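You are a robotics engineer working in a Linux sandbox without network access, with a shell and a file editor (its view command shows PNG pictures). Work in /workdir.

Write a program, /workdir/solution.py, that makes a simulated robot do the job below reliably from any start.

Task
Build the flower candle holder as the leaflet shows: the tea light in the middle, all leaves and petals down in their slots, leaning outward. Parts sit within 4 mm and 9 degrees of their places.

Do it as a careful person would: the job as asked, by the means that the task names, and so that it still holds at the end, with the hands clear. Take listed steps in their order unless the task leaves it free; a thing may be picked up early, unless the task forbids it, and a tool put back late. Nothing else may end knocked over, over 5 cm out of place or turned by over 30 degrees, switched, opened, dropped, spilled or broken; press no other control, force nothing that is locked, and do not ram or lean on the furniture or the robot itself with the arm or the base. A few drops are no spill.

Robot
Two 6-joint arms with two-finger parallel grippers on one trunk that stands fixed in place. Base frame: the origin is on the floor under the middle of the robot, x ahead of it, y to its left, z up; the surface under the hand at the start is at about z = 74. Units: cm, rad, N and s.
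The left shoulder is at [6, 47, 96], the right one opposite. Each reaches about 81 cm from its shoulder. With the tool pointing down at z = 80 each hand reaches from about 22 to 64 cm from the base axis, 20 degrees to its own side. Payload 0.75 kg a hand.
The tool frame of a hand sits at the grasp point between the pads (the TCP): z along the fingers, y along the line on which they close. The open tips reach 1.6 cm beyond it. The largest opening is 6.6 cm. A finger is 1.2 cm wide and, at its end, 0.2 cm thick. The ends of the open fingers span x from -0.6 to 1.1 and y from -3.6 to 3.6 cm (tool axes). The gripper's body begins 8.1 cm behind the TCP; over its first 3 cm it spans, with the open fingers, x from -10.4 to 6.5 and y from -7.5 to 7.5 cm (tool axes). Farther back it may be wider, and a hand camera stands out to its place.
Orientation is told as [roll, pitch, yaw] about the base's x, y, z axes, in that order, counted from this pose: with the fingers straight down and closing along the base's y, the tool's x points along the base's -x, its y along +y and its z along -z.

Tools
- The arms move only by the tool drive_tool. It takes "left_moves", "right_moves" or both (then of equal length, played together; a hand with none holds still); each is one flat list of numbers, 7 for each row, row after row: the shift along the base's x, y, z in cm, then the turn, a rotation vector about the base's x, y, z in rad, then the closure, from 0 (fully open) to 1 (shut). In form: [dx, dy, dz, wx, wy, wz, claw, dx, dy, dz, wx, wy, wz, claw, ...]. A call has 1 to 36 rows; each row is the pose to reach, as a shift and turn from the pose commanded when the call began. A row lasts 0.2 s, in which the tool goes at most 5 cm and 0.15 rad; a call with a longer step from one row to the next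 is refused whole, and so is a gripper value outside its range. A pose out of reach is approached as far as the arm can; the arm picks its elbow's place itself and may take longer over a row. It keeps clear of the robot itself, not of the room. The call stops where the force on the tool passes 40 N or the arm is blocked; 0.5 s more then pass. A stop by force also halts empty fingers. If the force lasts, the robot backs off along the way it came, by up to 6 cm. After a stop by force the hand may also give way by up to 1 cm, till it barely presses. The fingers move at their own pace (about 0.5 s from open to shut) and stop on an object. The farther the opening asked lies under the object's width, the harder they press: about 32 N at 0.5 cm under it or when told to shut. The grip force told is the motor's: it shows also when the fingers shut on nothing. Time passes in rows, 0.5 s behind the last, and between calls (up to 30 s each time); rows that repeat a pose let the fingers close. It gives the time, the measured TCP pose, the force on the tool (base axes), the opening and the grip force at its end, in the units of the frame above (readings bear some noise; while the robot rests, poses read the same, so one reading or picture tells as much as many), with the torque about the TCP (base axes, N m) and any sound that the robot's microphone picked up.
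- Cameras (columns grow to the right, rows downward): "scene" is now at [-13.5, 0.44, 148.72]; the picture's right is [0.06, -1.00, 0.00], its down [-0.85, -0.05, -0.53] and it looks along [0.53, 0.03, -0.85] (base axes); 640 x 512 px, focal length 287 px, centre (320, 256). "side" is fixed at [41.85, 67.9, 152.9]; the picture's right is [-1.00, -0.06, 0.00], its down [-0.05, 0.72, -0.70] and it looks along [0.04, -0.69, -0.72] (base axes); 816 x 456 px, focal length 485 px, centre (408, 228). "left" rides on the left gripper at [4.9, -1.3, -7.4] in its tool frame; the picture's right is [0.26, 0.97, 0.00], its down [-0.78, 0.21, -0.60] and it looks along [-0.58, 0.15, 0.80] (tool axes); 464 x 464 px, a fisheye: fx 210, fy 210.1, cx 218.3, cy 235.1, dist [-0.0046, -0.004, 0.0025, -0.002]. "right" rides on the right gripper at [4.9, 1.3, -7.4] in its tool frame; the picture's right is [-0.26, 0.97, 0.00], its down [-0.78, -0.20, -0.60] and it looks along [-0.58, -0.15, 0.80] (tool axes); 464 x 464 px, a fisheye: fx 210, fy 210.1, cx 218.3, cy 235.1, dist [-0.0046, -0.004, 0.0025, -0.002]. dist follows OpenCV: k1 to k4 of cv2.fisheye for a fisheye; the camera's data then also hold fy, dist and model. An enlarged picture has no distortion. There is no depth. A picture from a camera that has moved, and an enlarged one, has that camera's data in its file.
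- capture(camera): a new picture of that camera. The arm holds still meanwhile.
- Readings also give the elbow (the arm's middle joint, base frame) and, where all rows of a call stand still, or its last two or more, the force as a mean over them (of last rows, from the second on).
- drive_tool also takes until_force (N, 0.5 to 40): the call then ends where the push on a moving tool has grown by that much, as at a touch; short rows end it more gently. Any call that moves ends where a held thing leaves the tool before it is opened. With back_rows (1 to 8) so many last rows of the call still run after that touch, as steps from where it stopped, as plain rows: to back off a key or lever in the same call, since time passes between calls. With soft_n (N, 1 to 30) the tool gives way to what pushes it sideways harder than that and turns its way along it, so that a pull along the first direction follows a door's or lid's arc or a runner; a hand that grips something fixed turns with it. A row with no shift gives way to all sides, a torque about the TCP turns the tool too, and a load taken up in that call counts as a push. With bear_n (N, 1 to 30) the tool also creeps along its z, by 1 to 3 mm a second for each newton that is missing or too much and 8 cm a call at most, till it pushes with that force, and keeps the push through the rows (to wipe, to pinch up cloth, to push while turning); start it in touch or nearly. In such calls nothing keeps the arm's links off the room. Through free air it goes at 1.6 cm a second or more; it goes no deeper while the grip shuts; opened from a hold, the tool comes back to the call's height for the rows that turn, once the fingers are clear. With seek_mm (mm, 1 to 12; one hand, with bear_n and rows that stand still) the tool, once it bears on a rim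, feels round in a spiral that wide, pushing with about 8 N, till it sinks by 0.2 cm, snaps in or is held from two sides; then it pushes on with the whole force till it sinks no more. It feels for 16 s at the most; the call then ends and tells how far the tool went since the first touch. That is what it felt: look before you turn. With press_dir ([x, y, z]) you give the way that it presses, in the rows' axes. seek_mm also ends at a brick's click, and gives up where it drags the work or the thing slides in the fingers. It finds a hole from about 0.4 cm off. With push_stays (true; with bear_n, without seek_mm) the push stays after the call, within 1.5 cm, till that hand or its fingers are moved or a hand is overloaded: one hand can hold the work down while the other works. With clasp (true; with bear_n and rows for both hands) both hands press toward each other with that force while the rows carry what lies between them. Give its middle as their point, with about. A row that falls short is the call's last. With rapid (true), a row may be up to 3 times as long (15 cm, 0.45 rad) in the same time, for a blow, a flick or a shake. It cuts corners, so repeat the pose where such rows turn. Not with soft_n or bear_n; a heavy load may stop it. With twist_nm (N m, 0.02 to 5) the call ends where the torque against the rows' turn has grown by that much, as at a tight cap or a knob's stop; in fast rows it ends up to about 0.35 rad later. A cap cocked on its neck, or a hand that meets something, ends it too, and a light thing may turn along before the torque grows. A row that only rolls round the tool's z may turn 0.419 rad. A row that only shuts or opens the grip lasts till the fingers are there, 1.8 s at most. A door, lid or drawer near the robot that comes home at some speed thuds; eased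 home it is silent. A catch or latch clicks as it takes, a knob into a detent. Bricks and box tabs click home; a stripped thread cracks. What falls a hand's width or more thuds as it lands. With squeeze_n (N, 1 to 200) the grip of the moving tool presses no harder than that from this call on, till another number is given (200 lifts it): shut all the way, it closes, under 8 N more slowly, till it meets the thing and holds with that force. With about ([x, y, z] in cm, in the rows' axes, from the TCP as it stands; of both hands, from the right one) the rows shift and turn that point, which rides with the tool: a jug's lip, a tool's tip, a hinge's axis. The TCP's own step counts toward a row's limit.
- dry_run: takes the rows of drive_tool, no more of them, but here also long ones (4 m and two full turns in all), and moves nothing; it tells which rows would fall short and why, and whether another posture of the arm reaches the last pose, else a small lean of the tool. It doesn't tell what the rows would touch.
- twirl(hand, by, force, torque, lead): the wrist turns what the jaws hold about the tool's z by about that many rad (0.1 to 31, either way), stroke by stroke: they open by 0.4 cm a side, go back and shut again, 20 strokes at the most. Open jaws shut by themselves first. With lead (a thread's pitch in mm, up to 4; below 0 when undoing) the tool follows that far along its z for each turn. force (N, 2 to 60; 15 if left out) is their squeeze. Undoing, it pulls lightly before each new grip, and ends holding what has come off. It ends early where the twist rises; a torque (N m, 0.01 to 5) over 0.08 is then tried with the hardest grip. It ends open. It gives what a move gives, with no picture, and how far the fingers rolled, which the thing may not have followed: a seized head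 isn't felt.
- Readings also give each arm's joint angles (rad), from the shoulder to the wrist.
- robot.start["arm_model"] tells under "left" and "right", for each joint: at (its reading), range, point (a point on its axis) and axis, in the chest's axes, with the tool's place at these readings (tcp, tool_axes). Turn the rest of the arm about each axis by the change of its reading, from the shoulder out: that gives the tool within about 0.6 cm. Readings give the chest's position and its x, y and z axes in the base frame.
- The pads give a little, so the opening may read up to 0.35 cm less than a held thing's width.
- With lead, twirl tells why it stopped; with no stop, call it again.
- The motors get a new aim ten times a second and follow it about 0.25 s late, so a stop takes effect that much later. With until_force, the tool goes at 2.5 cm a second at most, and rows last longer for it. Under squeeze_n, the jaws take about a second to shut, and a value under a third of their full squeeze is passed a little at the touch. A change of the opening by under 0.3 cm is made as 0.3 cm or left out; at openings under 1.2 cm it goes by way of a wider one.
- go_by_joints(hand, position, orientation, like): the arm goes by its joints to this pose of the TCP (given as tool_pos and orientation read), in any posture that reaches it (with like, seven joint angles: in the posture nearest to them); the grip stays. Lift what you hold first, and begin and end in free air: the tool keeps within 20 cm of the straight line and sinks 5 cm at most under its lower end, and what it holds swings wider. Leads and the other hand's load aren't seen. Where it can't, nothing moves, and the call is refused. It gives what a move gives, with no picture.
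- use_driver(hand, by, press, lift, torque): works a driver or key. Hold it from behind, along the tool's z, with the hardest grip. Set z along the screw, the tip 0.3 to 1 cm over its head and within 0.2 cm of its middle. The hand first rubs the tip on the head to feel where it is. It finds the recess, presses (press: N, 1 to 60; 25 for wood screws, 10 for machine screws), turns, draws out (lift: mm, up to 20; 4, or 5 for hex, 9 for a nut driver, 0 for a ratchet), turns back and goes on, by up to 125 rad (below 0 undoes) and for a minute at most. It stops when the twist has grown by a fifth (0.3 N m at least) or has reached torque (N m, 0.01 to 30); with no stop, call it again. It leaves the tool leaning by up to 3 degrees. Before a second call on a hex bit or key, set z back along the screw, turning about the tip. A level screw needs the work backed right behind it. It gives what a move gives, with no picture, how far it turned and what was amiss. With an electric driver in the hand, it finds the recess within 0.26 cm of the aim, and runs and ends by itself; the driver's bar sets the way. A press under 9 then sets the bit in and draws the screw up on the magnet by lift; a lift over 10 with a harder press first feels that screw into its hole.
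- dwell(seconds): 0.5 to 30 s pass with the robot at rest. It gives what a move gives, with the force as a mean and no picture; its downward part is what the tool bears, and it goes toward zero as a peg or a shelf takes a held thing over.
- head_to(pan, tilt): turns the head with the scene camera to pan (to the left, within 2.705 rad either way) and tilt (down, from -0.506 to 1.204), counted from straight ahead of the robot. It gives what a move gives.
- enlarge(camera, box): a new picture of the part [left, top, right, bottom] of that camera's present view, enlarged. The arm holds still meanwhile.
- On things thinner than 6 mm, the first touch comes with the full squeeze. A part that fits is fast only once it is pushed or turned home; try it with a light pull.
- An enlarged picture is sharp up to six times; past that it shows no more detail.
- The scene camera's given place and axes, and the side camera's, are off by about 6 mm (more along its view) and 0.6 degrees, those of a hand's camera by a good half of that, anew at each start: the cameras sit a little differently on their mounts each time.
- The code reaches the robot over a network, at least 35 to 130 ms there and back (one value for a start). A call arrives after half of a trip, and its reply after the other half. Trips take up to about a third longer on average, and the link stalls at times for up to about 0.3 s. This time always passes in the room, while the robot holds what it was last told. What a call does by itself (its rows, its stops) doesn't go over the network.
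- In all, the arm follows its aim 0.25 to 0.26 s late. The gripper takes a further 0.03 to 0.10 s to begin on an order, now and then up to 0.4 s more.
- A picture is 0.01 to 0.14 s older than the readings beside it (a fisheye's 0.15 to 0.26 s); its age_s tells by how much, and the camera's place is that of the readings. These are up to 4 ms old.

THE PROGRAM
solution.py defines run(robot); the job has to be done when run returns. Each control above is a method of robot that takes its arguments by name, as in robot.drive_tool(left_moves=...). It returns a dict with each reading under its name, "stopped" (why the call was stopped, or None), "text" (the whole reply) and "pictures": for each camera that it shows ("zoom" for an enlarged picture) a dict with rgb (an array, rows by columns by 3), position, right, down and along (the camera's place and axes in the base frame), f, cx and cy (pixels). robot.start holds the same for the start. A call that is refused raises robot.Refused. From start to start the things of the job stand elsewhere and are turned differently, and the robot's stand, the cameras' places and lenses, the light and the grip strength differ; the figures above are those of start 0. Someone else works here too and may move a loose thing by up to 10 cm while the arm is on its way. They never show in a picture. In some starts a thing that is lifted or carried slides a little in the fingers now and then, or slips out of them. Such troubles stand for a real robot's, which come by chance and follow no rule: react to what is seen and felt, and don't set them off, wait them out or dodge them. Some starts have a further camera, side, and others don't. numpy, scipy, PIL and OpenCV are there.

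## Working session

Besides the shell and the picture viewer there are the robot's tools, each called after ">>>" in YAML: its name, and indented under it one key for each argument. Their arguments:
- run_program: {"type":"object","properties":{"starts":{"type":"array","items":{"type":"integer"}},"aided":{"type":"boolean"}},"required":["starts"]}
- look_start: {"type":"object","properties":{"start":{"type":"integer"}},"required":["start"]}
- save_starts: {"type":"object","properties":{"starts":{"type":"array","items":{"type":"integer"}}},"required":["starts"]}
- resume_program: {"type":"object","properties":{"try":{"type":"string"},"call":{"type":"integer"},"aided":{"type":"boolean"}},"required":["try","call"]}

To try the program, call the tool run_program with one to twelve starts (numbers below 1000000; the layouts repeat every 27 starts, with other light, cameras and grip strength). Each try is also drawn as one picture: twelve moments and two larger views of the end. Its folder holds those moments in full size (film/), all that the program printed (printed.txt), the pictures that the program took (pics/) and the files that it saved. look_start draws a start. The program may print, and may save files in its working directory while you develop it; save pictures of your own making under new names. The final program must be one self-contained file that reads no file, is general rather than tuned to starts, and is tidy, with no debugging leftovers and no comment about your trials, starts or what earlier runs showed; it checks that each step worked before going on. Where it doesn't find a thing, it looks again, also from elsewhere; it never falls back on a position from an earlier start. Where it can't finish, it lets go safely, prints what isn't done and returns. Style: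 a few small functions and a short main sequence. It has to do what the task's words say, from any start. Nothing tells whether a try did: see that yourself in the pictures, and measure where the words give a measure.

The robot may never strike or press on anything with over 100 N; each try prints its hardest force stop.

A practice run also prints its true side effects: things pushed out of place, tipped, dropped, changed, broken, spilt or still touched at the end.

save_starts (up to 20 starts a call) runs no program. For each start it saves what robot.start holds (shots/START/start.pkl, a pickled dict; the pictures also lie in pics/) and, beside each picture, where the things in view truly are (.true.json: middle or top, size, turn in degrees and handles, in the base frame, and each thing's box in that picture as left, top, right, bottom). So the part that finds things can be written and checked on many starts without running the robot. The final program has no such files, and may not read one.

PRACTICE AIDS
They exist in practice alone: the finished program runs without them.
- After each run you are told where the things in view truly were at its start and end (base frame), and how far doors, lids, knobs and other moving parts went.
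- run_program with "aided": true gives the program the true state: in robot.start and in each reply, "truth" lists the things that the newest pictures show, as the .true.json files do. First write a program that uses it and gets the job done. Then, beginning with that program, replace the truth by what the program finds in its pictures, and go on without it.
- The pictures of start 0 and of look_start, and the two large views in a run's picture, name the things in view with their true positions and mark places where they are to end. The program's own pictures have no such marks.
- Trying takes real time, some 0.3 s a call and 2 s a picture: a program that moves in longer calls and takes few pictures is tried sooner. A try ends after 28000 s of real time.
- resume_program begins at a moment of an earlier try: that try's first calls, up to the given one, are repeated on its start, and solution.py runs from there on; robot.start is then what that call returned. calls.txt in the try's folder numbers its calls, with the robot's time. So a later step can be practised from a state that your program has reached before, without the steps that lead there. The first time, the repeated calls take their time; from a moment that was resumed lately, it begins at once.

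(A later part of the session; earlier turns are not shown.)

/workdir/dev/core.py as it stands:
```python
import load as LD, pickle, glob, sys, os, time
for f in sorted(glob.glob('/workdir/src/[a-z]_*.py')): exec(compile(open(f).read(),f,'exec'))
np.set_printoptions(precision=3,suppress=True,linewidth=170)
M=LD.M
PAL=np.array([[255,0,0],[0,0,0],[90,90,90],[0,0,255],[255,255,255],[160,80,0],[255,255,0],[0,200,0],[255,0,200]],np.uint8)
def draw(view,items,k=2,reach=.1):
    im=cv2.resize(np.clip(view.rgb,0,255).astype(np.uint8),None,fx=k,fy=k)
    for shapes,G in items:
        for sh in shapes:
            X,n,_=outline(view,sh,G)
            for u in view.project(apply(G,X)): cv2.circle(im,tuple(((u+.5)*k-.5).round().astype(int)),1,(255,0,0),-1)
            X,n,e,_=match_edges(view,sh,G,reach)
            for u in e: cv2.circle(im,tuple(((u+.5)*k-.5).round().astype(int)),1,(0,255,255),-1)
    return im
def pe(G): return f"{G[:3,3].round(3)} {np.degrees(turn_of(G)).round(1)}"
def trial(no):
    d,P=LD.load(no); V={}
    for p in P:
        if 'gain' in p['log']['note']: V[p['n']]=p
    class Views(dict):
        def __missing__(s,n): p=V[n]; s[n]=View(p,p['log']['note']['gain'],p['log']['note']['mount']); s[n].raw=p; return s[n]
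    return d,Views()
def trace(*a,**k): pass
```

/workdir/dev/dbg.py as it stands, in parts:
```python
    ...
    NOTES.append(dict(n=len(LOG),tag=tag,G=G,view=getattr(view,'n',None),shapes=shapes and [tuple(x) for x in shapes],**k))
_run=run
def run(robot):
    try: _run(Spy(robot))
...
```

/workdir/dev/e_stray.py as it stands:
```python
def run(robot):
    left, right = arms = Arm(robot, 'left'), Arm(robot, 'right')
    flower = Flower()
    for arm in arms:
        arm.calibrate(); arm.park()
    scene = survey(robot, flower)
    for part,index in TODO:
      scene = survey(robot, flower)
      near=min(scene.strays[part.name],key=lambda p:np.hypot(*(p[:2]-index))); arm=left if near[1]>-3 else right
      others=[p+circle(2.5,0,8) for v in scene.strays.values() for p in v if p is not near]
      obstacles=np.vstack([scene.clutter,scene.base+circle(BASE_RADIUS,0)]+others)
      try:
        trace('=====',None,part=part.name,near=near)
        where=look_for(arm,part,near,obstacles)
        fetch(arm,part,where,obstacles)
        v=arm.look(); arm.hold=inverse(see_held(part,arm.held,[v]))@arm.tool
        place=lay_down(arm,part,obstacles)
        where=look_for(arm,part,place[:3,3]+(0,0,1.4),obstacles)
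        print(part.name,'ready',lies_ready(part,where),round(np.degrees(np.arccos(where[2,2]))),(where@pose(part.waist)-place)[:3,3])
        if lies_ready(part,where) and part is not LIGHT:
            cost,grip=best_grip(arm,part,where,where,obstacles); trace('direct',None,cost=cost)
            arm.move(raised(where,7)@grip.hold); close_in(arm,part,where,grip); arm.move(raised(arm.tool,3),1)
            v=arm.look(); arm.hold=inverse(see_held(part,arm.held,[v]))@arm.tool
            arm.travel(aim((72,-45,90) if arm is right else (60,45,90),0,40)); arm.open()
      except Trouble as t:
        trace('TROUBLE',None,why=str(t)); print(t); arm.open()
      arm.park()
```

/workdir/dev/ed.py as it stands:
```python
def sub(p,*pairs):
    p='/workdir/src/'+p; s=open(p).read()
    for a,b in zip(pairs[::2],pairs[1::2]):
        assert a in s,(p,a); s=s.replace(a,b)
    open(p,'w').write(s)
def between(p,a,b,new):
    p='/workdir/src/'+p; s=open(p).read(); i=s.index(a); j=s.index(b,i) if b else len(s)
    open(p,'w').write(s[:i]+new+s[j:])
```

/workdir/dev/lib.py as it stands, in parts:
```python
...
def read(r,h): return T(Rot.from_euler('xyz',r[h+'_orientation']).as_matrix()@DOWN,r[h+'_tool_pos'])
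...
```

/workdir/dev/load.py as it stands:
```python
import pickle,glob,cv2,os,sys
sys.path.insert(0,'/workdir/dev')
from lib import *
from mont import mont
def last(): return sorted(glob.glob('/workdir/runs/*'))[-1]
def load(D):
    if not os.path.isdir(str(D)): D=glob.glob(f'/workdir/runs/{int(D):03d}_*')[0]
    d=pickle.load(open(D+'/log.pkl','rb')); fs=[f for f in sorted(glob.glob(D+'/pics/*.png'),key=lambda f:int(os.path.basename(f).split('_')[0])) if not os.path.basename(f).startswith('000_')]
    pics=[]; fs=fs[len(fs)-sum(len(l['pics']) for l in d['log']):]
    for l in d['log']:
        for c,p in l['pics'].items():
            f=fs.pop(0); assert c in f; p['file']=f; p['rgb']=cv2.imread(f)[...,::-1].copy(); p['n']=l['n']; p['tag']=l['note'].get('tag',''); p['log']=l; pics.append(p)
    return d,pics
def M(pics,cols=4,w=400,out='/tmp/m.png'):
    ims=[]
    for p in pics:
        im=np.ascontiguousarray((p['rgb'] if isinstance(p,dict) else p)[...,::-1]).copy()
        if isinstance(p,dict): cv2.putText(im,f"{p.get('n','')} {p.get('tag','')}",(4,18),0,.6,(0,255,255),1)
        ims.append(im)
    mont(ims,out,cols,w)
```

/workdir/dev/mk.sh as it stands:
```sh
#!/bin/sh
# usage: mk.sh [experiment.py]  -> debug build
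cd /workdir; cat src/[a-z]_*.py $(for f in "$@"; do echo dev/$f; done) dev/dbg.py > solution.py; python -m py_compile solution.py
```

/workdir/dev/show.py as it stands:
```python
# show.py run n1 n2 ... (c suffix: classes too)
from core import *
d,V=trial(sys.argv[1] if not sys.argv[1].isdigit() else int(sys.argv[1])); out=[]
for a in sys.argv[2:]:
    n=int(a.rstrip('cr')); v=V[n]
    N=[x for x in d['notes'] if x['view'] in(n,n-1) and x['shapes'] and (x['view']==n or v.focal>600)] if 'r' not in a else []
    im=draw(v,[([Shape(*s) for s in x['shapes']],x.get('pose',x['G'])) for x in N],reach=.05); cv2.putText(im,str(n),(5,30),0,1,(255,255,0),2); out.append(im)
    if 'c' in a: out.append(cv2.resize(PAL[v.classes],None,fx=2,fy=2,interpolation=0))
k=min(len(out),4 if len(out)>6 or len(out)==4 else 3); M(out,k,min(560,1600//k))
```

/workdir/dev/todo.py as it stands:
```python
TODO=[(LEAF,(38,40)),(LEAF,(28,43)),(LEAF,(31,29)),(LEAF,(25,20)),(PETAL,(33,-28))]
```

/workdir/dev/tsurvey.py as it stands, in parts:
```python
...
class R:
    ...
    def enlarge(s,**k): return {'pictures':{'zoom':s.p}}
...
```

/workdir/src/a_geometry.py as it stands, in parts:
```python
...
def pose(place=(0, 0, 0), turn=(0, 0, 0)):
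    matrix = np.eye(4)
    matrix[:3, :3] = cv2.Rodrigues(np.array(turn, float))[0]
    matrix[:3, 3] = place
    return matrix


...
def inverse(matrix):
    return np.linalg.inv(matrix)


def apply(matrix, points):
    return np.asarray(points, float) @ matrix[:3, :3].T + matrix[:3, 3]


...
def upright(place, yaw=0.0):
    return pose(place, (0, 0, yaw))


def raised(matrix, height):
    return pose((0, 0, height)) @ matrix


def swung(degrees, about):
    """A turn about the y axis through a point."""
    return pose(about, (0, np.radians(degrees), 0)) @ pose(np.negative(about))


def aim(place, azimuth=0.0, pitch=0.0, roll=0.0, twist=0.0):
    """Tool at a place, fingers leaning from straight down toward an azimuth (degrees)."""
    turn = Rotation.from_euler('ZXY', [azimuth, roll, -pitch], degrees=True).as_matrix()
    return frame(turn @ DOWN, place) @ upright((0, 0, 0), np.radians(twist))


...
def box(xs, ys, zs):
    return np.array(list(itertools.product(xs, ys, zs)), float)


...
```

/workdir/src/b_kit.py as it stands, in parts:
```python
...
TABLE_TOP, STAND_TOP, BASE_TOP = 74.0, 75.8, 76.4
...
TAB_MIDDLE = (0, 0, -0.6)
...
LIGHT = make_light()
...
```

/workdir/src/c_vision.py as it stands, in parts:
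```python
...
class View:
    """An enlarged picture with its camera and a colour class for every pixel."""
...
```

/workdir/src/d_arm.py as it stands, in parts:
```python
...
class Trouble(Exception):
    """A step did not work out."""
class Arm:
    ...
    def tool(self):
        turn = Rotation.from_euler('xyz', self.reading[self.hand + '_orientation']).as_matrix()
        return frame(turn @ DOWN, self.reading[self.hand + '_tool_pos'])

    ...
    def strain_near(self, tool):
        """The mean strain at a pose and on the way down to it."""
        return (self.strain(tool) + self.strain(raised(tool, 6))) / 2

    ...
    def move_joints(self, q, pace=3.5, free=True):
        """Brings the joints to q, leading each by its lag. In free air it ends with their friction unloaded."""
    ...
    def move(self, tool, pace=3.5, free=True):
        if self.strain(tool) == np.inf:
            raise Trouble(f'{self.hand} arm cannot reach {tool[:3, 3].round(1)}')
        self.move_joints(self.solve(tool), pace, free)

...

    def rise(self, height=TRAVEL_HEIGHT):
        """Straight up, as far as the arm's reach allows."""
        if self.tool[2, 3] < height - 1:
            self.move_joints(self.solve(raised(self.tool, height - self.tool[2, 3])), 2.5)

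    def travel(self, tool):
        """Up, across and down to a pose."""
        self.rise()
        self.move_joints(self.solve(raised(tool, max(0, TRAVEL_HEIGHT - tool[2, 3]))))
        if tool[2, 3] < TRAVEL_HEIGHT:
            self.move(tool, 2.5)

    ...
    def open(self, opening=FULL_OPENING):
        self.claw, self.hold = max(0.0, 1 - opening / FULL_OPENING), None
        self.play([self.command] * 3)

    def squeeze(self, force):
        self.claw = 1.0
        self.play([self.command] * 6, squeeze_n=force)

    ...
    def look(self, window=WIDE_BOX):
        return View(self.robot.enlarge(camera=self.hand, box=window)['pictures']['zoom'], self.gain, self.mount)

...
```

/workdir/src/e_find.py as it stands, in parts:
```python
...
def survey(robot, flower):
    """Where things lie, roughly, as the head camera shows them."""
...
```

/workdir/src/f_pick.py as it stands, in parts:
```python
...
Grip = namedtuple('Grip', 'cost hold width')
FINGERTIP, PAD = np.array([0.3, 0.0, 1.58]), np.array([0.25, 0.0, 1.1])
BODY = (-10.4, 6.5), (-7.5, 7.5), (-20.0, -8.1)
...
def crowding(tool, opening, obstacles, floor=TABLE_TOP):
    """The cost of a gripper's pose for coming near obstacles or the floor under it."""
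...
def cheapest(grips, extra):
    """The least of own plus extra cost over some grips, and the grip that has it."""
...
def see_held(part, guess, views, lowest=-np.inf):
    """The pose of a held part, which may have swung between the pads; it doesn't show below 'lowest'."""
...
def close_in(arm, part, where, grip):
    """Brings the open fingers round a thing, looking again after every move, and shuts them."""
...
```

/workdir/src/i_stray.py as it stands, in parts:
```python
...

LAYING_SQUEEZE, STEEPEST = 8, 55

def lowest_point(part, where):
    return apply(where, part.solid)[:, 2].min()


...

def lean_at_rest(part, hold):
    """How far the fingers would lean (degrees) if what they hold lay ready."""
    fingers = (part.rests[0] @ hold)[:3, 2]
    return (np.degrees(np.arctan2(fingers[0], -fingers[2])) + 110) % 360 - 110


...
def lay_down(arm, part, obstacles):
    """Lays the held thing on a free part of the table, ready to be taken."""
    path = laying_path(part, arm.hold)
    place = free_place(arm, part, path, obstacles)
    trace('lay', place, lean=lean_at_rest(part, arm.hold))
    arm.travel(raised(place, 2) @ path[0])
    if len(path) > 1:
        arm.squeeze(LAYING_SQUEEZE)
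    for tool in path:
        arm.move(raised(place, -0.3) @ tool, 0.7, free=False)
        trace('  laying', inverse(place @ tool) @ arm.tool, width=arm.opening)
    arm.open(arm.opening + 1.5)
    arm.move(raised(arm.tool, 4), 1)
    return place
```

View /tmp/m.png

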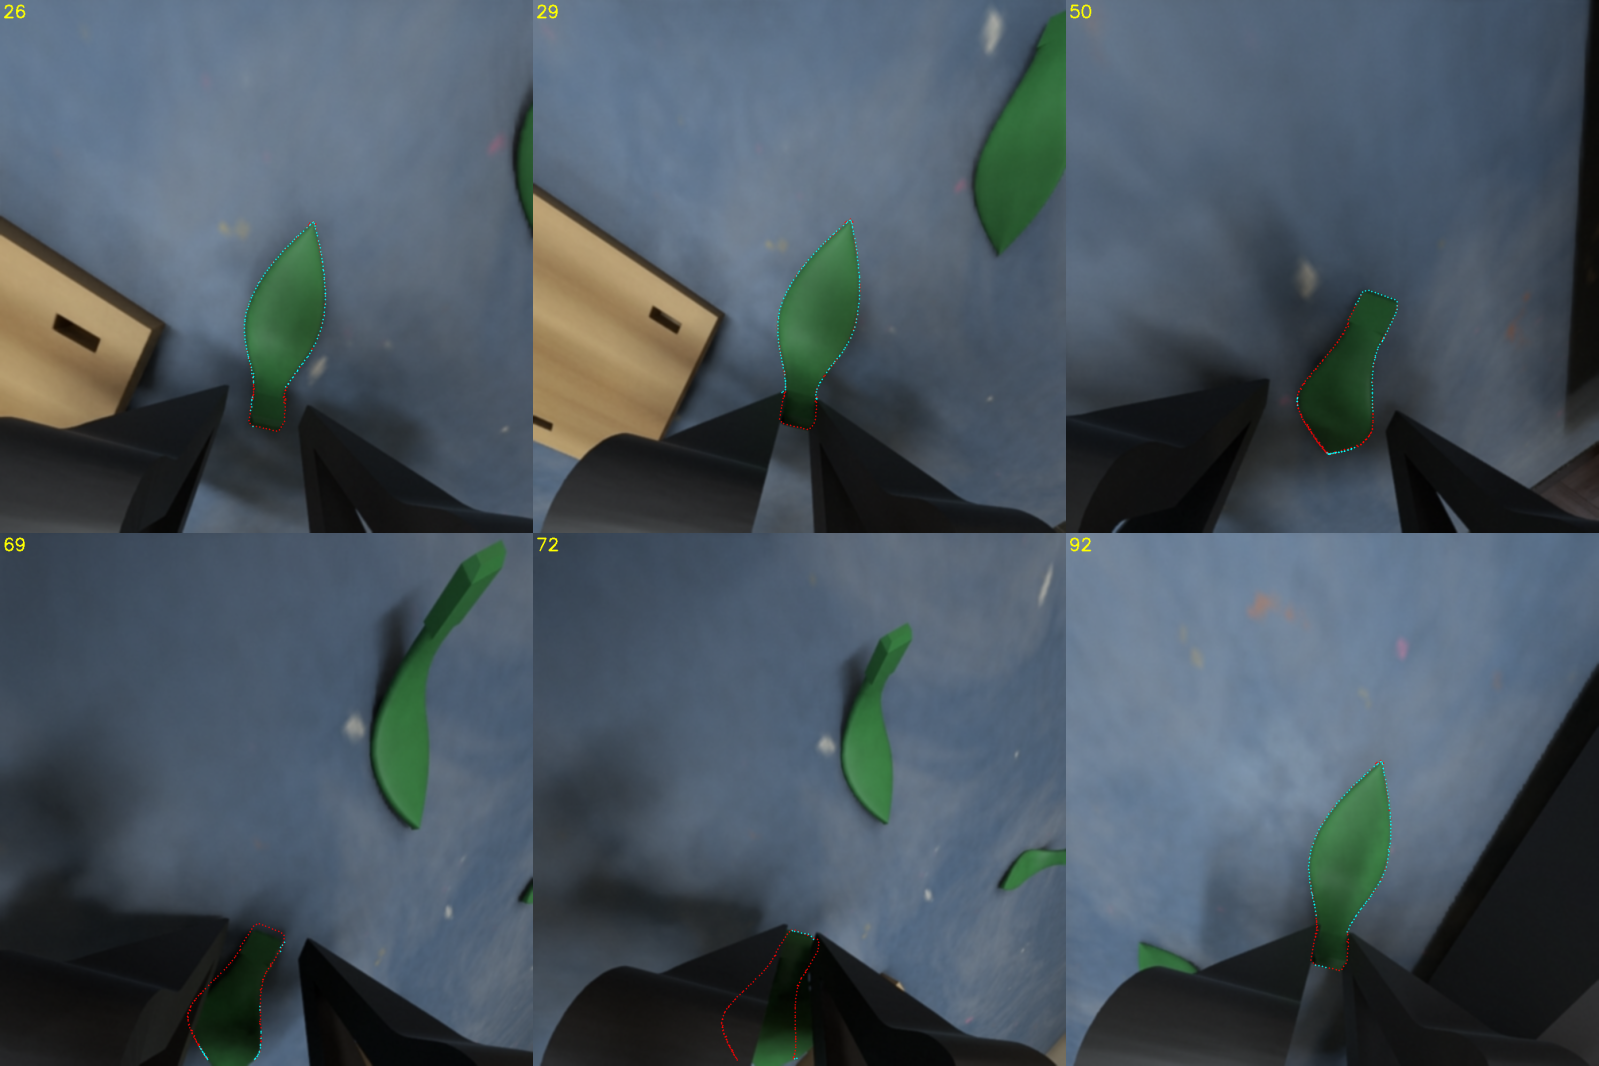

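```bash
cd /workdir/dev; cat > film.py <<'E'
_trace=trace
def trace(tag,*a,**k): _trace(tag,*a,**k)
def snap(arm,half=40):
    p=arm.tool[:3,3]-(0,0,2)
    c=np.array([41.85,67.9,152.9]); R=np.array([[-1,-.06,0],[-.05,.72,-.70],[.04,-.69,-.72]]); l=R@(p-c); u,v=408+485*l[0]/l[2],228+485*l[1]/l[2]
    u,v=np.clip((u,v),half,(816-half,456-half))
    View(arm.robot.enlarge(camera='side',box=[int(u-half),int(v-half),int(u+half),int(v+half)])['pictures']['zoom'])
    arm.look([100,120,340,360])
E
python - <<'E'
from ed import *
sub('i_stray.py',"width=arm.opening)\n    arm.open(arm.opening + 1.5)","width=arm.opening, force=arm.reading[arm.hand + '_force'][2], z=(arm.tool - place @ tool)[2, 3], snap=snap(arm))\n    arm.open(arm.opening + 1.5)",
"LAYING_SQUEEZE, STEEPEST = 8, 55","LAYING_SQUEEZE, STEEPEST = 15, 55")
s=open('dbg.py').read()
s=s.replace("_run=run\n","""SNAP=globals().get('SNAP',0)
def snap(arm,half=45):
    if not SNAP: return
    p=arm.tool[:3,3]-(0,0,2)
    c=np.array([41.85,67.9,152.9]); R=np.array([[-1,-.06,0],[-.05,.72,-.70],[.04,-.69,-.72]]); l=R@(p-c); u,v=408+485*l[0]/l[2],228+485*l[1]/l[2]
    u,v=np.clip((u,v),half,(816-half,456-half))
    View(arm.robot.enlarge(camera='side',box=[int(u-half),int(v-half),int(u+half),int(v+half)])['pictures']['zoom'])
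    trace('snap',None,view=arm.look([100,120,340,360]))
_run=run
""")
open('dbg.py','w').write(s)
E
rm film.py; echo "SNAP=1;TODO=[(LEAF,(25,20)),(LEAF,(38,40))]" > todo.py; ./mk.sh e_stray.py todo.py
```

```text
(no output)
```

>>> resume_program:
  try: "023_start0"
  call: 223
  aided: true

```text
start 0: the program ran to its end; ended at 428 s after 65 calls; force stops 0; side effects: none; picture: runs/029_start0/film.png
truly, at the start (base frame, cm): flower base middle [50.5, -2.2, 75.2], turned -96.0 degrees; yellow tea light middle [36.7, -0.3, 74.7], turned -90.0 degrees; clay leaf middle [44.0, 34.1, 77.0], turned -89.0 degrees; clay leaf middle [44.2, 26.1, 77.0], turned -89.0 degrees; clay leaf middle [44.4, 18.1, 77.0], turned -89.0 degrees; clay leaf middle [53.1, 30.3, 77.0], turned -89.0 degrees; clay leaf middle [53.3, 22.3, 77.0], turned -89.0 degrees; clay petal middle [59.5, -15.7, 77.8], turned -117.0 degrees; clay petal middle [55.9, -22.9, 77.9], turned -117.0 degrees; clay petal middle [52.3, -30.0, 77.8], turned -117.0 degrees; clay petal middle [65.8, -23.4, 77.8], turned -117.0 degrees; clay petal middle [62.2, -30.5, 77.8], turned -117.0 degrees; leaf stand middle [46.5, 26.1, 74.9], turned -89.0 degrees
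truly, at the end (base frame, cm): flower base middle [50.5, -2.2, 75.2], turned -96.0 degrees; yellow tea light middle [35.9, 7.1, 74.7], turned -74.0 degrees; clay leaf middle [27.2, 7.7, 75.6], turned 114.0 degrees; clay leaf middle [22.4, 18.8, 75.6], turned 29.0 degrees; clay leaf middle [31.2, 29.5, 74.4], turned -153.0 degrees; clay leaf middle [27.7, 43.6, 74.4], turned -54.0 degrees; clay leaf middle [44.8, 55.1, 75.6], turned 10.0 degrees; clay petal middle [32.4, -29.7, 74.2], turned -26.0 degrees; clay petal middle [21.1, -16.3, 74.2], turned -122.0 degrees; clay petal middle [26.8, -9.5, 74.2], turned -84.0 degrees; clay petal middle [43.8, -42.3, 74.2], turned 33.0 degrees; clay petal middle [27.3, -42.7, 74.2], turned -125.0 degrees; leaf stand middle [46.2, 26.1, 74.9], turned -89.0 degrees; petal stand middle [57.2, -24.0, 74.9], turned -116.0 degrees
the leaf has shifted in the fingers
60 !! [] stopped in row 7 (left hand): the held thing left the tool; the commanded pose is now the measured one
left arm stopped: stopped in row 7 (left hand): the held thing left the tool; the commanded pose is now the measured one
calls 64 pictures 20 clock [428.4] cpu 6
```

```bash
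cd /workdir/dev; grep "lay\|TROU\|lying" ../runs/029_start0/trace.txt | cut -c1-130; cat > snaps.py <<'E'
from core import *
d,V=trial(int(sys.argv[1])); N=[x['view'] for x in d['notes'] if x['tag']=='snap'][int(sys.argv[2]):int(sys.argv[3])]
g=lambda im:(255*(im/255.)**.6).astype(np.uint8)
M([g(V[n-k].raw['rgb']) for k in ((1,0) if len(sys.argv)<5 else (0,)) for n in N],len(N),1600//max(5,len(N)))
E
python snaps.py 29 0 8
```

```text
16 lying [25.48 22.93 76.1 ] [ 117.1 -114.9   23.8] share=0.90 tilt=158.24 roll=-1.30 low=73.94
29 TROUBLE  why=the leaf has shifted in the fingers
38 lying [39.77 40.6  75.37] [  20.1 -147.8   -0.1] share=0.94 tilt=149.17 roll=4.04 low=73.57
49 lay [44. 48. 74.] [ 0.  0. 60.] lean=150.57
56   laying [-0.96 -0.51 -0.04] [ 0.7 -1.1 -0.7] width=1.14 force=16.00 z=0.81 snap=None
59   laying [-0.91 -0.29  0.17] [ 0.2 -1.5 -1.2] width=1.12 force=14.20 z=0.65 snap=None
60 TROUBLE  why=left arm stopped: stopped in row 7 (left hand): the held thing left the tool; the commanded pose is now the measur
```

View /tmp/m.png

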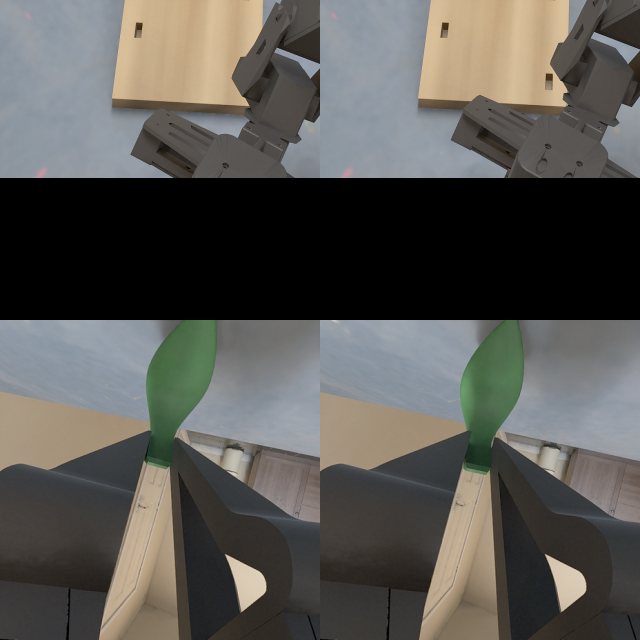

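```bash
cd /workdir/dev; sed -n 3,12p ../runs/029_start0/trace.txt | cut -c1-140; python show.py 29 24c 29c
```

```text
12 =====  part=leaf near=[24.6 20.2 75.4]
16 lying [25.48 22.93 76.1 ] [ 117.1 -114.9   23.8] share=0.90 tilt=158.24 roll=-1.30 low=73.94
16 fetch  cost=4.92 width=1.20 lean=142.00 slope=15.80 roll=12.00 flip=False
20 loose [24.04 22.92 75.77] [ 113.4 -115.4   22. ] share=0.91 moved=[-1.45 -0.01 -0.32]
22 loose [23.82 22.44 75.82] [ 112.5 -115.2   21.8] share=0.90 moved=[-0.21 -0.48  0.04]
24 loose [23.86 22.45 75.82] [ 112.8 -115.    22. ] share=0.90 moved=[0.03 0.01 0.  ]
26 loose [23.87 22.46 75.83] [ 112.7 -115.2   22.1] share=0.92 moved=[0.01 0.01 0.01]
26 grip [-0.07  0.03  0.07] [-0.2 -0.1  0. ]
27 shut  width=1.09
29   held  share=0.34 tries=5 rel=[0.1  0.49 0.03] [-0.9  2.2 -1.7]
```

View /tmp/m.png

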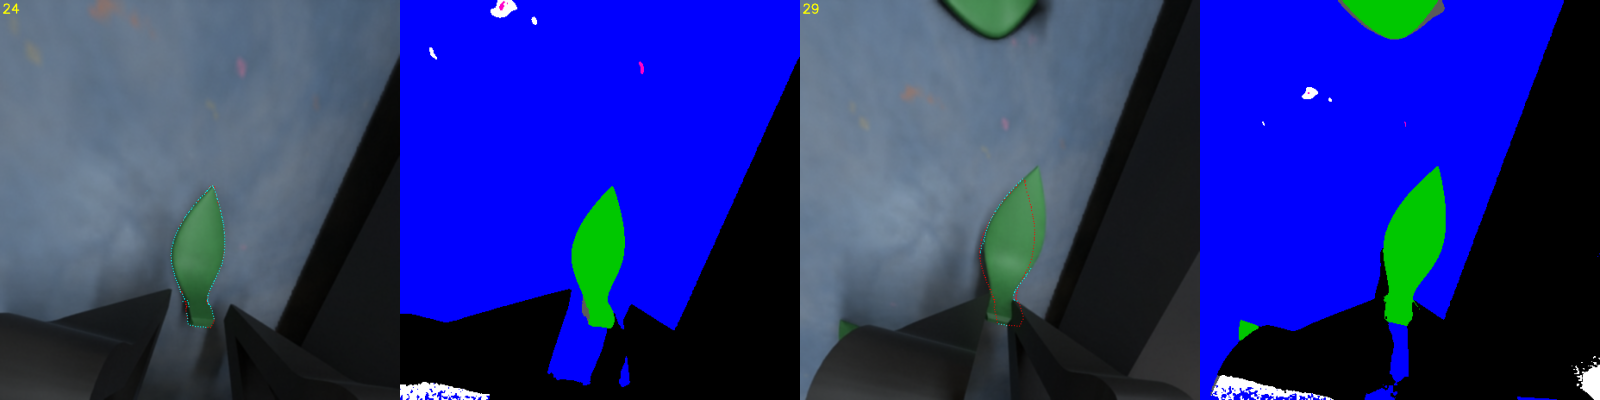

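```bash
cd /workdir/dev; python - <<'E'
from ed import *
sub('d_arm.py','''    def rise(self,''','''    def touch_down(self):
        """Lowers the hand by small steps until it stays behind."""
        start = self.tool
        for depth in np.arange(0.3, 2.5, 0.3):
            self.move(raised(start, -depth), 0.3, free=False)
            trace('  down', None, depth=depth, lag=self.tool[2, 3] - start[2, 3] + depth, force=self.reading[self.hand + '_force'][2])
            if self.tool[2, 3] > start[2, 3] - depth + 0.35:
                break
        self.move_joints(self.angles)

    def rise(self,''')
between('i_stray.py',"def lean_at_rest",None,'''def lean_of(tool):
    """How far the fingers lean from straight down toward x, in degrees."""
    return (np.degrees(np.arctan2(tool[0, 2], -tool[2, 2])) + 110) % 360 - 110


def fetching_grips(part):
    """Grips across a thing's waist or tab from all round, rated by how well it shows and can be laid down."""
    pinches = [(part.waist, part.width, roll) for roll in (0, -8, 8)]
    pinches += [(TAB_MIDDLE, part.tab, roll) for roll in (0, -12, 12, -24, 24) if part is not LIGHT]
    grips = []
    for (point, width, roll), pitch, twist in itertools.product(pinches, range(-180, 180, 8), (0, np.pi)):
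        hold = aim(point, 0, pitch) @ pose(turn=(np.radians(roll), 0, 0)) @ pose(turn=(0, 0, twist)) @ pose(-PAD)
        lean, hidden = lean_of(part.rests[0] @ hold) * np.cos(twist), -apply(inverse(hold), part.waist)[0]
        grips.append(Grip(roll ** 2 / 200 + max(0, hidden) + max(0, -lean - 30, lean - 50) / 10, hold, width))
    return grips


def fetch(arm, part, where, obstacles):
    """Picks a lying thing up in whatever way is easiest."""
    def extra(grip):
        tool = where @ grip.hold
        cost = arm.strain_near(tool) + 4 * (1 + tool[2, 2]) if tool[2, 2] < -0.6 else np.inf
        return cost if cost == np.inf else cost + crowding(tool, grip.width + 1.6, obstacles, lowest_point(part, where))

    cost, grip = cheapest(fetching_grips(part), extra)
    if grip is None:
        raise Trouble(f'the {part.name} is out of reach')
    trace('fetch', None, cost=cost, width=grip.width, lean=lean_of(part.rests[0] @ grip.hold), slope=np.degrees(np.arccos(-(where @ grip.hold)[2, 2])), roll=np.degrees(np.arcsin(grip.hold[1, 2])), flip=grip.hold[1, 1] < 0)
    arm.move(raised(where, 7) @ grip.hold)
    arm.open(grip.width + 2)
    close_in(arm, part, where, grip)
    if grip.width == part.tab:  # the pads set a tab square
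        arm.hold = aim(TAB_MIDDLE, 0, lean_of(grip.hold), 0, 180 * (grip.hold[1, 1] < 0)) @ pose(-PAD)
    arm.move(raised(arm.tool, 4), 1)


def laying_path(part, rest, hold):
    """Tool poses that lay a held thing down in a way of resting, at the origin.

    If the hand can't lean that far, the thing's end is drawn over the table so that it swings between the pads.
    """
    way, pinch, where, tools = np.sign(lean_of(rest @ hold)), apply(hold, PAD), rest, []
    while len(tools) < 20:
        for swing in range(0, 240, 3):
            tool = where @ swung(way * swing, pinch) @ hold
            if apply(tool, box(*BODY))[:, 2].min() > 2.5 and abs(lean_of(tool)) < 72:
                break
        tools.insert(0, pose((way * 0.5 * len(tools), 0, 0)) @ tool)
        if swing == 0:
            break
        turned = swung(way * 8, (0, 0, 0)) @ where
        edge = part.solid[apply(turned, part.solid)[:, 2].argmin()]
        where = pose(apply(where, edge) * (1, 1, 0) - apply(turned, edge)) @ turned
    return tools


def free_place(arm, tools, obstacles):
    """A pose on the table about which the arm can take some tool poses with ease."""
    def remoteness(spot):
        gap = np.linalg.norm((obstacles - spot)[:, :2], axis=1).min()
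        return (max(0, 13 - gap) + 0.3 * max(0, abs(np.linalg.norm((spot - arm.shoulder)[:2]) - 38) - 6)
                + 0.05 * np.linalg.norm(spot - arm.tool[:3, 3]))

    def cost(place):
        strain = sum(arm.strain_near(place @ tool) for tool in tools) + remoteness(place[:3, 3]) / 4
        return strain if strain == np.inf else strain + sum(crowding(place @ tool, 5, obstacles, 0) for tool in tools)

    spots = sorted(box(range(28, 47, 3), range(-44, 45, 4), (TABLE_TOP,)), key=remoteness)[:10]
    return min((upright(spot, yaw) for spot in spots for yaw in np.radians(range(0, 360, 15))), key=cost)


def lay_down(arm, part, obstacles):
    """Lays the held thing on a free part of the table: ready to be taken or, failing that, ready to be turned."""
    path, again = laying_path(part, part.rests[0], arm.hold), (10 if part is LIGHT else -28)
    if len(path) > 10:
        path, again = laying_path(part, part.rests[1], arm.hold), -35
    place = free_place(arm, [path[0], path[len(path) // 2], path[-1], aim((0, 0, 2.5), 0, again)], obstacles)
    trace('lay', place, lean=lean_of(part.rests[0] @ arm.hold), steps=len(path), first=lean_of(path[0]), last=lean_of(path[-1]), again=again)
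    arm.travel(raised(place, 1.5) @ path[0])
    if len(path) > 1:
        arm.squeeze(LAYING_SQUEEZE)
    for tool in path[1:]:
        arm.move(raised(place, 0.8) @ tool, 0.7, free=False)
        trace('  laying', None, width=arm.opening, force=arm.reading[arm.hand + '_force'][2], z=(arm.tool - place @ tool)[2, 3], snap=snap(arm))
    arm.touch_down()
    trace('  laid', None, z=(arm.tool - place @ path[-1])[2, 3], snap=snap(arm))
    arm.open(arm.opening + 1.5)
    arm.move(raised(arm.tool, 4), 1)
    return place
''')
sub('i_stray.py',"LAYING_SQUEEZE, STEEPEST = 15, 55","LAYING_SQUEEZE = 10")
s=open('e_stray.py').read()
s=s.replace("        v=arm.look(); arm.hold=inverse(see_held(part,arm.held,[v]))@arm.tool\n        place","        place")
s=s.replace("    scene = survey(robot, flower)\n    for","    for")
open('e_stray.py','w').write(s)
s=open('dbg.py').read()
i=s.index("    p=arm.tool[:3,3]-(0,0,2)"); j=s.index("    trace('snap'")
s=s[:i]+s[j:].replace("[100,120,340,360]","[80,100,360,380]")
open('dbg.py','w').write(s)
E
sed -i 's/for k in ((1,0) if len(sys.argv)<5 else (0,)) for n in N\],len(N),1600\/\/max(5,len(N)))/for k in (0,) for n in N],5,300)/' snaps.py
echo "SNAP=1;TODO=[(LEAF,(25,20)),(LEAF,(38,40)),(LEAF,(28,43)),(LEAF,(31,29))]" > todo.py; ./mk.sh e_stray.py todo.py
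```

```text
(no output)
```

>>> resume_program:
  try: "023_start0"
  call: 223
  aided: true

```text
start 0: the program ran to its end; ended at 698 s after 226 calls; force stops 0; side effects: flower leaf is still touched; picture: runs/030_start0/film.png
truly, at the start (base frame, cm): flower base middle [50.5, -2.2, 75.2], turned -96.0 degrees; yellow tea light middle [36.7, -0.3, 74.7], turned -90.0 degrees; clay leaf middle [44.0, 34.1, 77.0], turned -89.0 degrees; clay leaf middle [44.2, 26.1, 77.0], turned -89.0 degrees; clay leaf middle [44.4, 18.1, 77.0], turned -89.0 degrees; clay leaf middle [53.1, 30.3, 77.0], turned -89.0 degrees; clay leaf middle [53.3, 22.3, 77.0], turned -89.0 degrees; clay petal middle [59.5, -15.7, 77.8], turned -117.0 degrees; clay petal middle [55.9, -22.9, 77.9], turned -117.0 degrees; clay petal middle [52.3, -30.0, 77.8], turned -117.0 degrees; clay petal middle [65.8, -23.4, 77.8], turned -117.0 degrees; clay petal middle [62.2, -30.5, 77.8], turned -117.0 degrees; leaf stand middle [46.5, 26.1, 74.9], turned -89.0 degrees
truly, at the end (base frame, cm): flower base middle [50.5, -2.2, 75.2], turned -96.0 degrees; yellow tea light middle [35.9, 7.1, 74.7], turned -74.0 degrees; clay leaf middle [27.2, 7.7, 75.6], turned 114.0 degrees; clay leaf middle [64.0, 41.1, 75.6], turned 39.0 degrees; clay leaf middle [30.9, 43.8, 87.2], turned -86.0 degrees; clay leaf middle [63.5, 45.8, 74.4], turned -128.0 degrees; clay leaf middle [66.1, 41.9, 75.8], turned 45.0 degrees; clay petal middle [32.4, -29.7, 74.2], turned -26.0 degrees; clay petal middle [21.1, -16.3, 74.2], turned -122.0 degrees; clay petal middle [26.8, -9.5, 74.2], turned -84.0 degrees; clay petal middle [43.8, -42.3, 74.2], turned 33.0 degrees; clay petal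 middle [27.3, -42.7, 74.2], turned -125.0 degrees; leaf stand middle [46.2, 26.1, 74.9], turned -89.0 degrees; petal stand middle [57.2, -24.0, 74.9], turned -116.0 degrees
leaf ready True 51 [0.71 1.64 1.58]
leaf ready True 49 [ 0.74 -0.18  1.4 ]
leaf ready True 46 [-0.14  0.89  1.56]
leaf ready True 50 [-0.09  0.02  1.51]
y([np.where(moving, step + self.lags[way], rest) for step in (*path, q, q)] + [rest] * free)
  File "solution.py", line 1243, in _play
    try: _pl(s,path,*a,**k)
  File "solution.py", line 413, in play
    self.reading = self.robot.drive_tool(**{self.hand + '_moves': [float(v) for v in rows]}, **options)
  File "solution.py", line 1229, in f
    r=getattr(s.r,name)(**k)
    return self._answer()
Refused: row 2 steps farther than a row can; nothing moved

calls 224 pictures 63 clock [698.2] cpu 22
```

```bash
cd /workdir/dev; grep -v "survey\|loose\|snap $" ../runs/030_start0/trace.txt | cut -c1-130 | sed 's/snap=None//' | head -70; python snaps.py 30 0 10
```

```text
11 =====  part=leaf near=[24.61 20.19 75.4 ]
15 lying [25.4  22.9  76.22] [ 118.8 -114.6   22.7] share=0.90 tilt=159.41 roll=-1.14 low=74.00
15 fetch  cost=9.28 width=1.20 lean=132.00 slope=23.10 roll=12.00 flip=False
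23 grip [ 0.07 -0.12 -0.07] [ 0.2 -0.1  0.3]
24 shut  width=1.09
25 lay [46. 44. 74.] [  0.   0. -60.] lean=132.00 steps=9 first=68.00 last=45.00 again=-28
31   laying  width=1.14 force=6.10 z=0.88 
33   laying  width=1.12 force=-3.90 z=0.87 
35   laying  width=1.12 force=2.80 z=0.83 
37   laying  width=1.12 force=-4.60 z=0.78 
39   laying  width=1.12 force=-4.50 z=0.73 
41   laying  width=1.12 force=-4.10 z=0.84 
43   laying  width=1.12 force=-4.00 z=0.72 
45   laying  width=1.12 force=-3.90 z=0.71 
46   down  depth=0.30 lag=0.09 force=6.00
47   down  depth=0.60 lag=0.38 force=13.70
49   laid  z=0.48 
56 lying [45.14 48.24 75.11] [ 25.7  47.2 -55.3] share=0.90 tilt=51.46 roll=-0.96 low=73.82
56 direct  cost=0.00
61 grip [ 0.06  0.05 -0.04] [-0.3 -0.1 -0.1]
62 shut  width=2.81
64   held  share=0.99 tries=1 rel=[0.02 0.   0.04] [ 2.4 -0.5  3.9]
70 =====  part=leaf near=[38.13 40.   75.4 ]
74 lying [39.82 40.69 75.36] [  20.4 -149.3   -0.2] share=0.95 tilt=150.65 roll=3.93 low=73.51
74 fetch  cost=9.18 width=1.20 lean=124.00 slope=37.58 roll=-12.00 flip=False
82 grip [-0.1   0.   -0.06] [-0.   0.  -0.1]
83 shut  width=1.09
84 lay [40. 44. 74.] [  -0.   -0. -120.] lean=124.00 steps=8 first=68.00 last=43.00 again=-28
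90   laying  width=1.14 force=5.90 z=0.96 
92   laying  width=1.14 force=-1.30 z=0.95 
94   laying  width=1.14 force=4.50 z=0.74 
96   laying  width=1.12 force=-1.80 z=0.85 
98   laying  width=1.12 force=-2.10 z=0.82 
100   laying  width=1.12 force=-1.90 z=0.80 
102   laying  width=1.12 force=-2.80 z=0.88 
103   down  depth=0.30 lag=0.00 force=3.20
104   down  depth=0.60 lag=0.19 force=6.40
105   down  depth=0.90 lag=0.46 force=13.80
107   laid  z=0.44 
114 lying [42.2  46.46 74.79] [  48.4   33.4 -112.7] share=0.97 tilt=48.94 roll=-4.06 low=73.76
114 direct  cost=0.20
123 grip [ 0.07  0.15 -0.11] [-0.7 -0.8 -0.4]
124 shut  width=2.81
126   held  share=0.96 tries=1 rel=[0.02 0.19 0.06] [0.6 0.2 3.4]
132 =====  part=leaf near=[27.97 42.73 75.4 ]
136 lying [25.71 42.11 74.84] [32.5 60.7 47.7] share=0.94 tilt=66.59 roll=48.88 low=73.71
136 fetch  cost=5.31 width=1.20 lean=-12.00 slope=28.18 roll=-24.00 flip=True
146 grip [-0.12 -0.12 -0.33] [ 0.2 -0.1  0.1]
147 shut  width=1.12
148 lay [31. 44. 74.] [ 0.  0. 60.] lean=-12.00 steps=1 first=-12.00 last=-12.00 again=-28
152   down  depth=0.30 lag=-0.10 force=2.80
153   down  depth=0.60 lag=-0.07 force=4.30
154   down  depth=0.90 lag=0.04 force=11.10
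155   down  depth=1.20 lag=0.31 force=25.90
156   down  depth=1.50 lag=0.51 force=27.70
158   laid  z=0.40 
165 lying [29.46 42.25 74.82] [-21.4  44.   61.5] share=0.95 tilt=46.42 roll=4.84 low=73.79
165 direct  cost=0.00
172 grip [-0.08 -0.08 -0.12] [ 0.3 -0.5 -0.1]
173 shut  width=2.81
175   held  share=0.91 tries=1 rel=[-0.04 -0.16 -0.02] [-0.9  0.  -3.4]
181 =====  part=leaf near=[30.91 29.3  75.4 ]
185 lying [29.83 32.04 75.05] [ 66.4  21.  -41.7] share=0.93 tilt=67.87 roll=44.08 low=73.61
185 fetch  cost=7.26 width=1.20 lean=-20.00 slope=31.89 roll=-24.00 flip=False
195 grip [ 0.53 -0.12 -0.62] [0.5 1.2 0.2]
196 shut  width=1.12
197 lay [31. 44. 74.] [0. 0. 0.] lean=-20.00 steps=1 first=-20.00 last=-20.00 again=-28
201   down  depth=0.30 lag=-0.08 force=1.80
202   down  depth=0.60 lag=0.12 force=10.80
203   down  depth=0.90 lag=0.34 force=21.50
```

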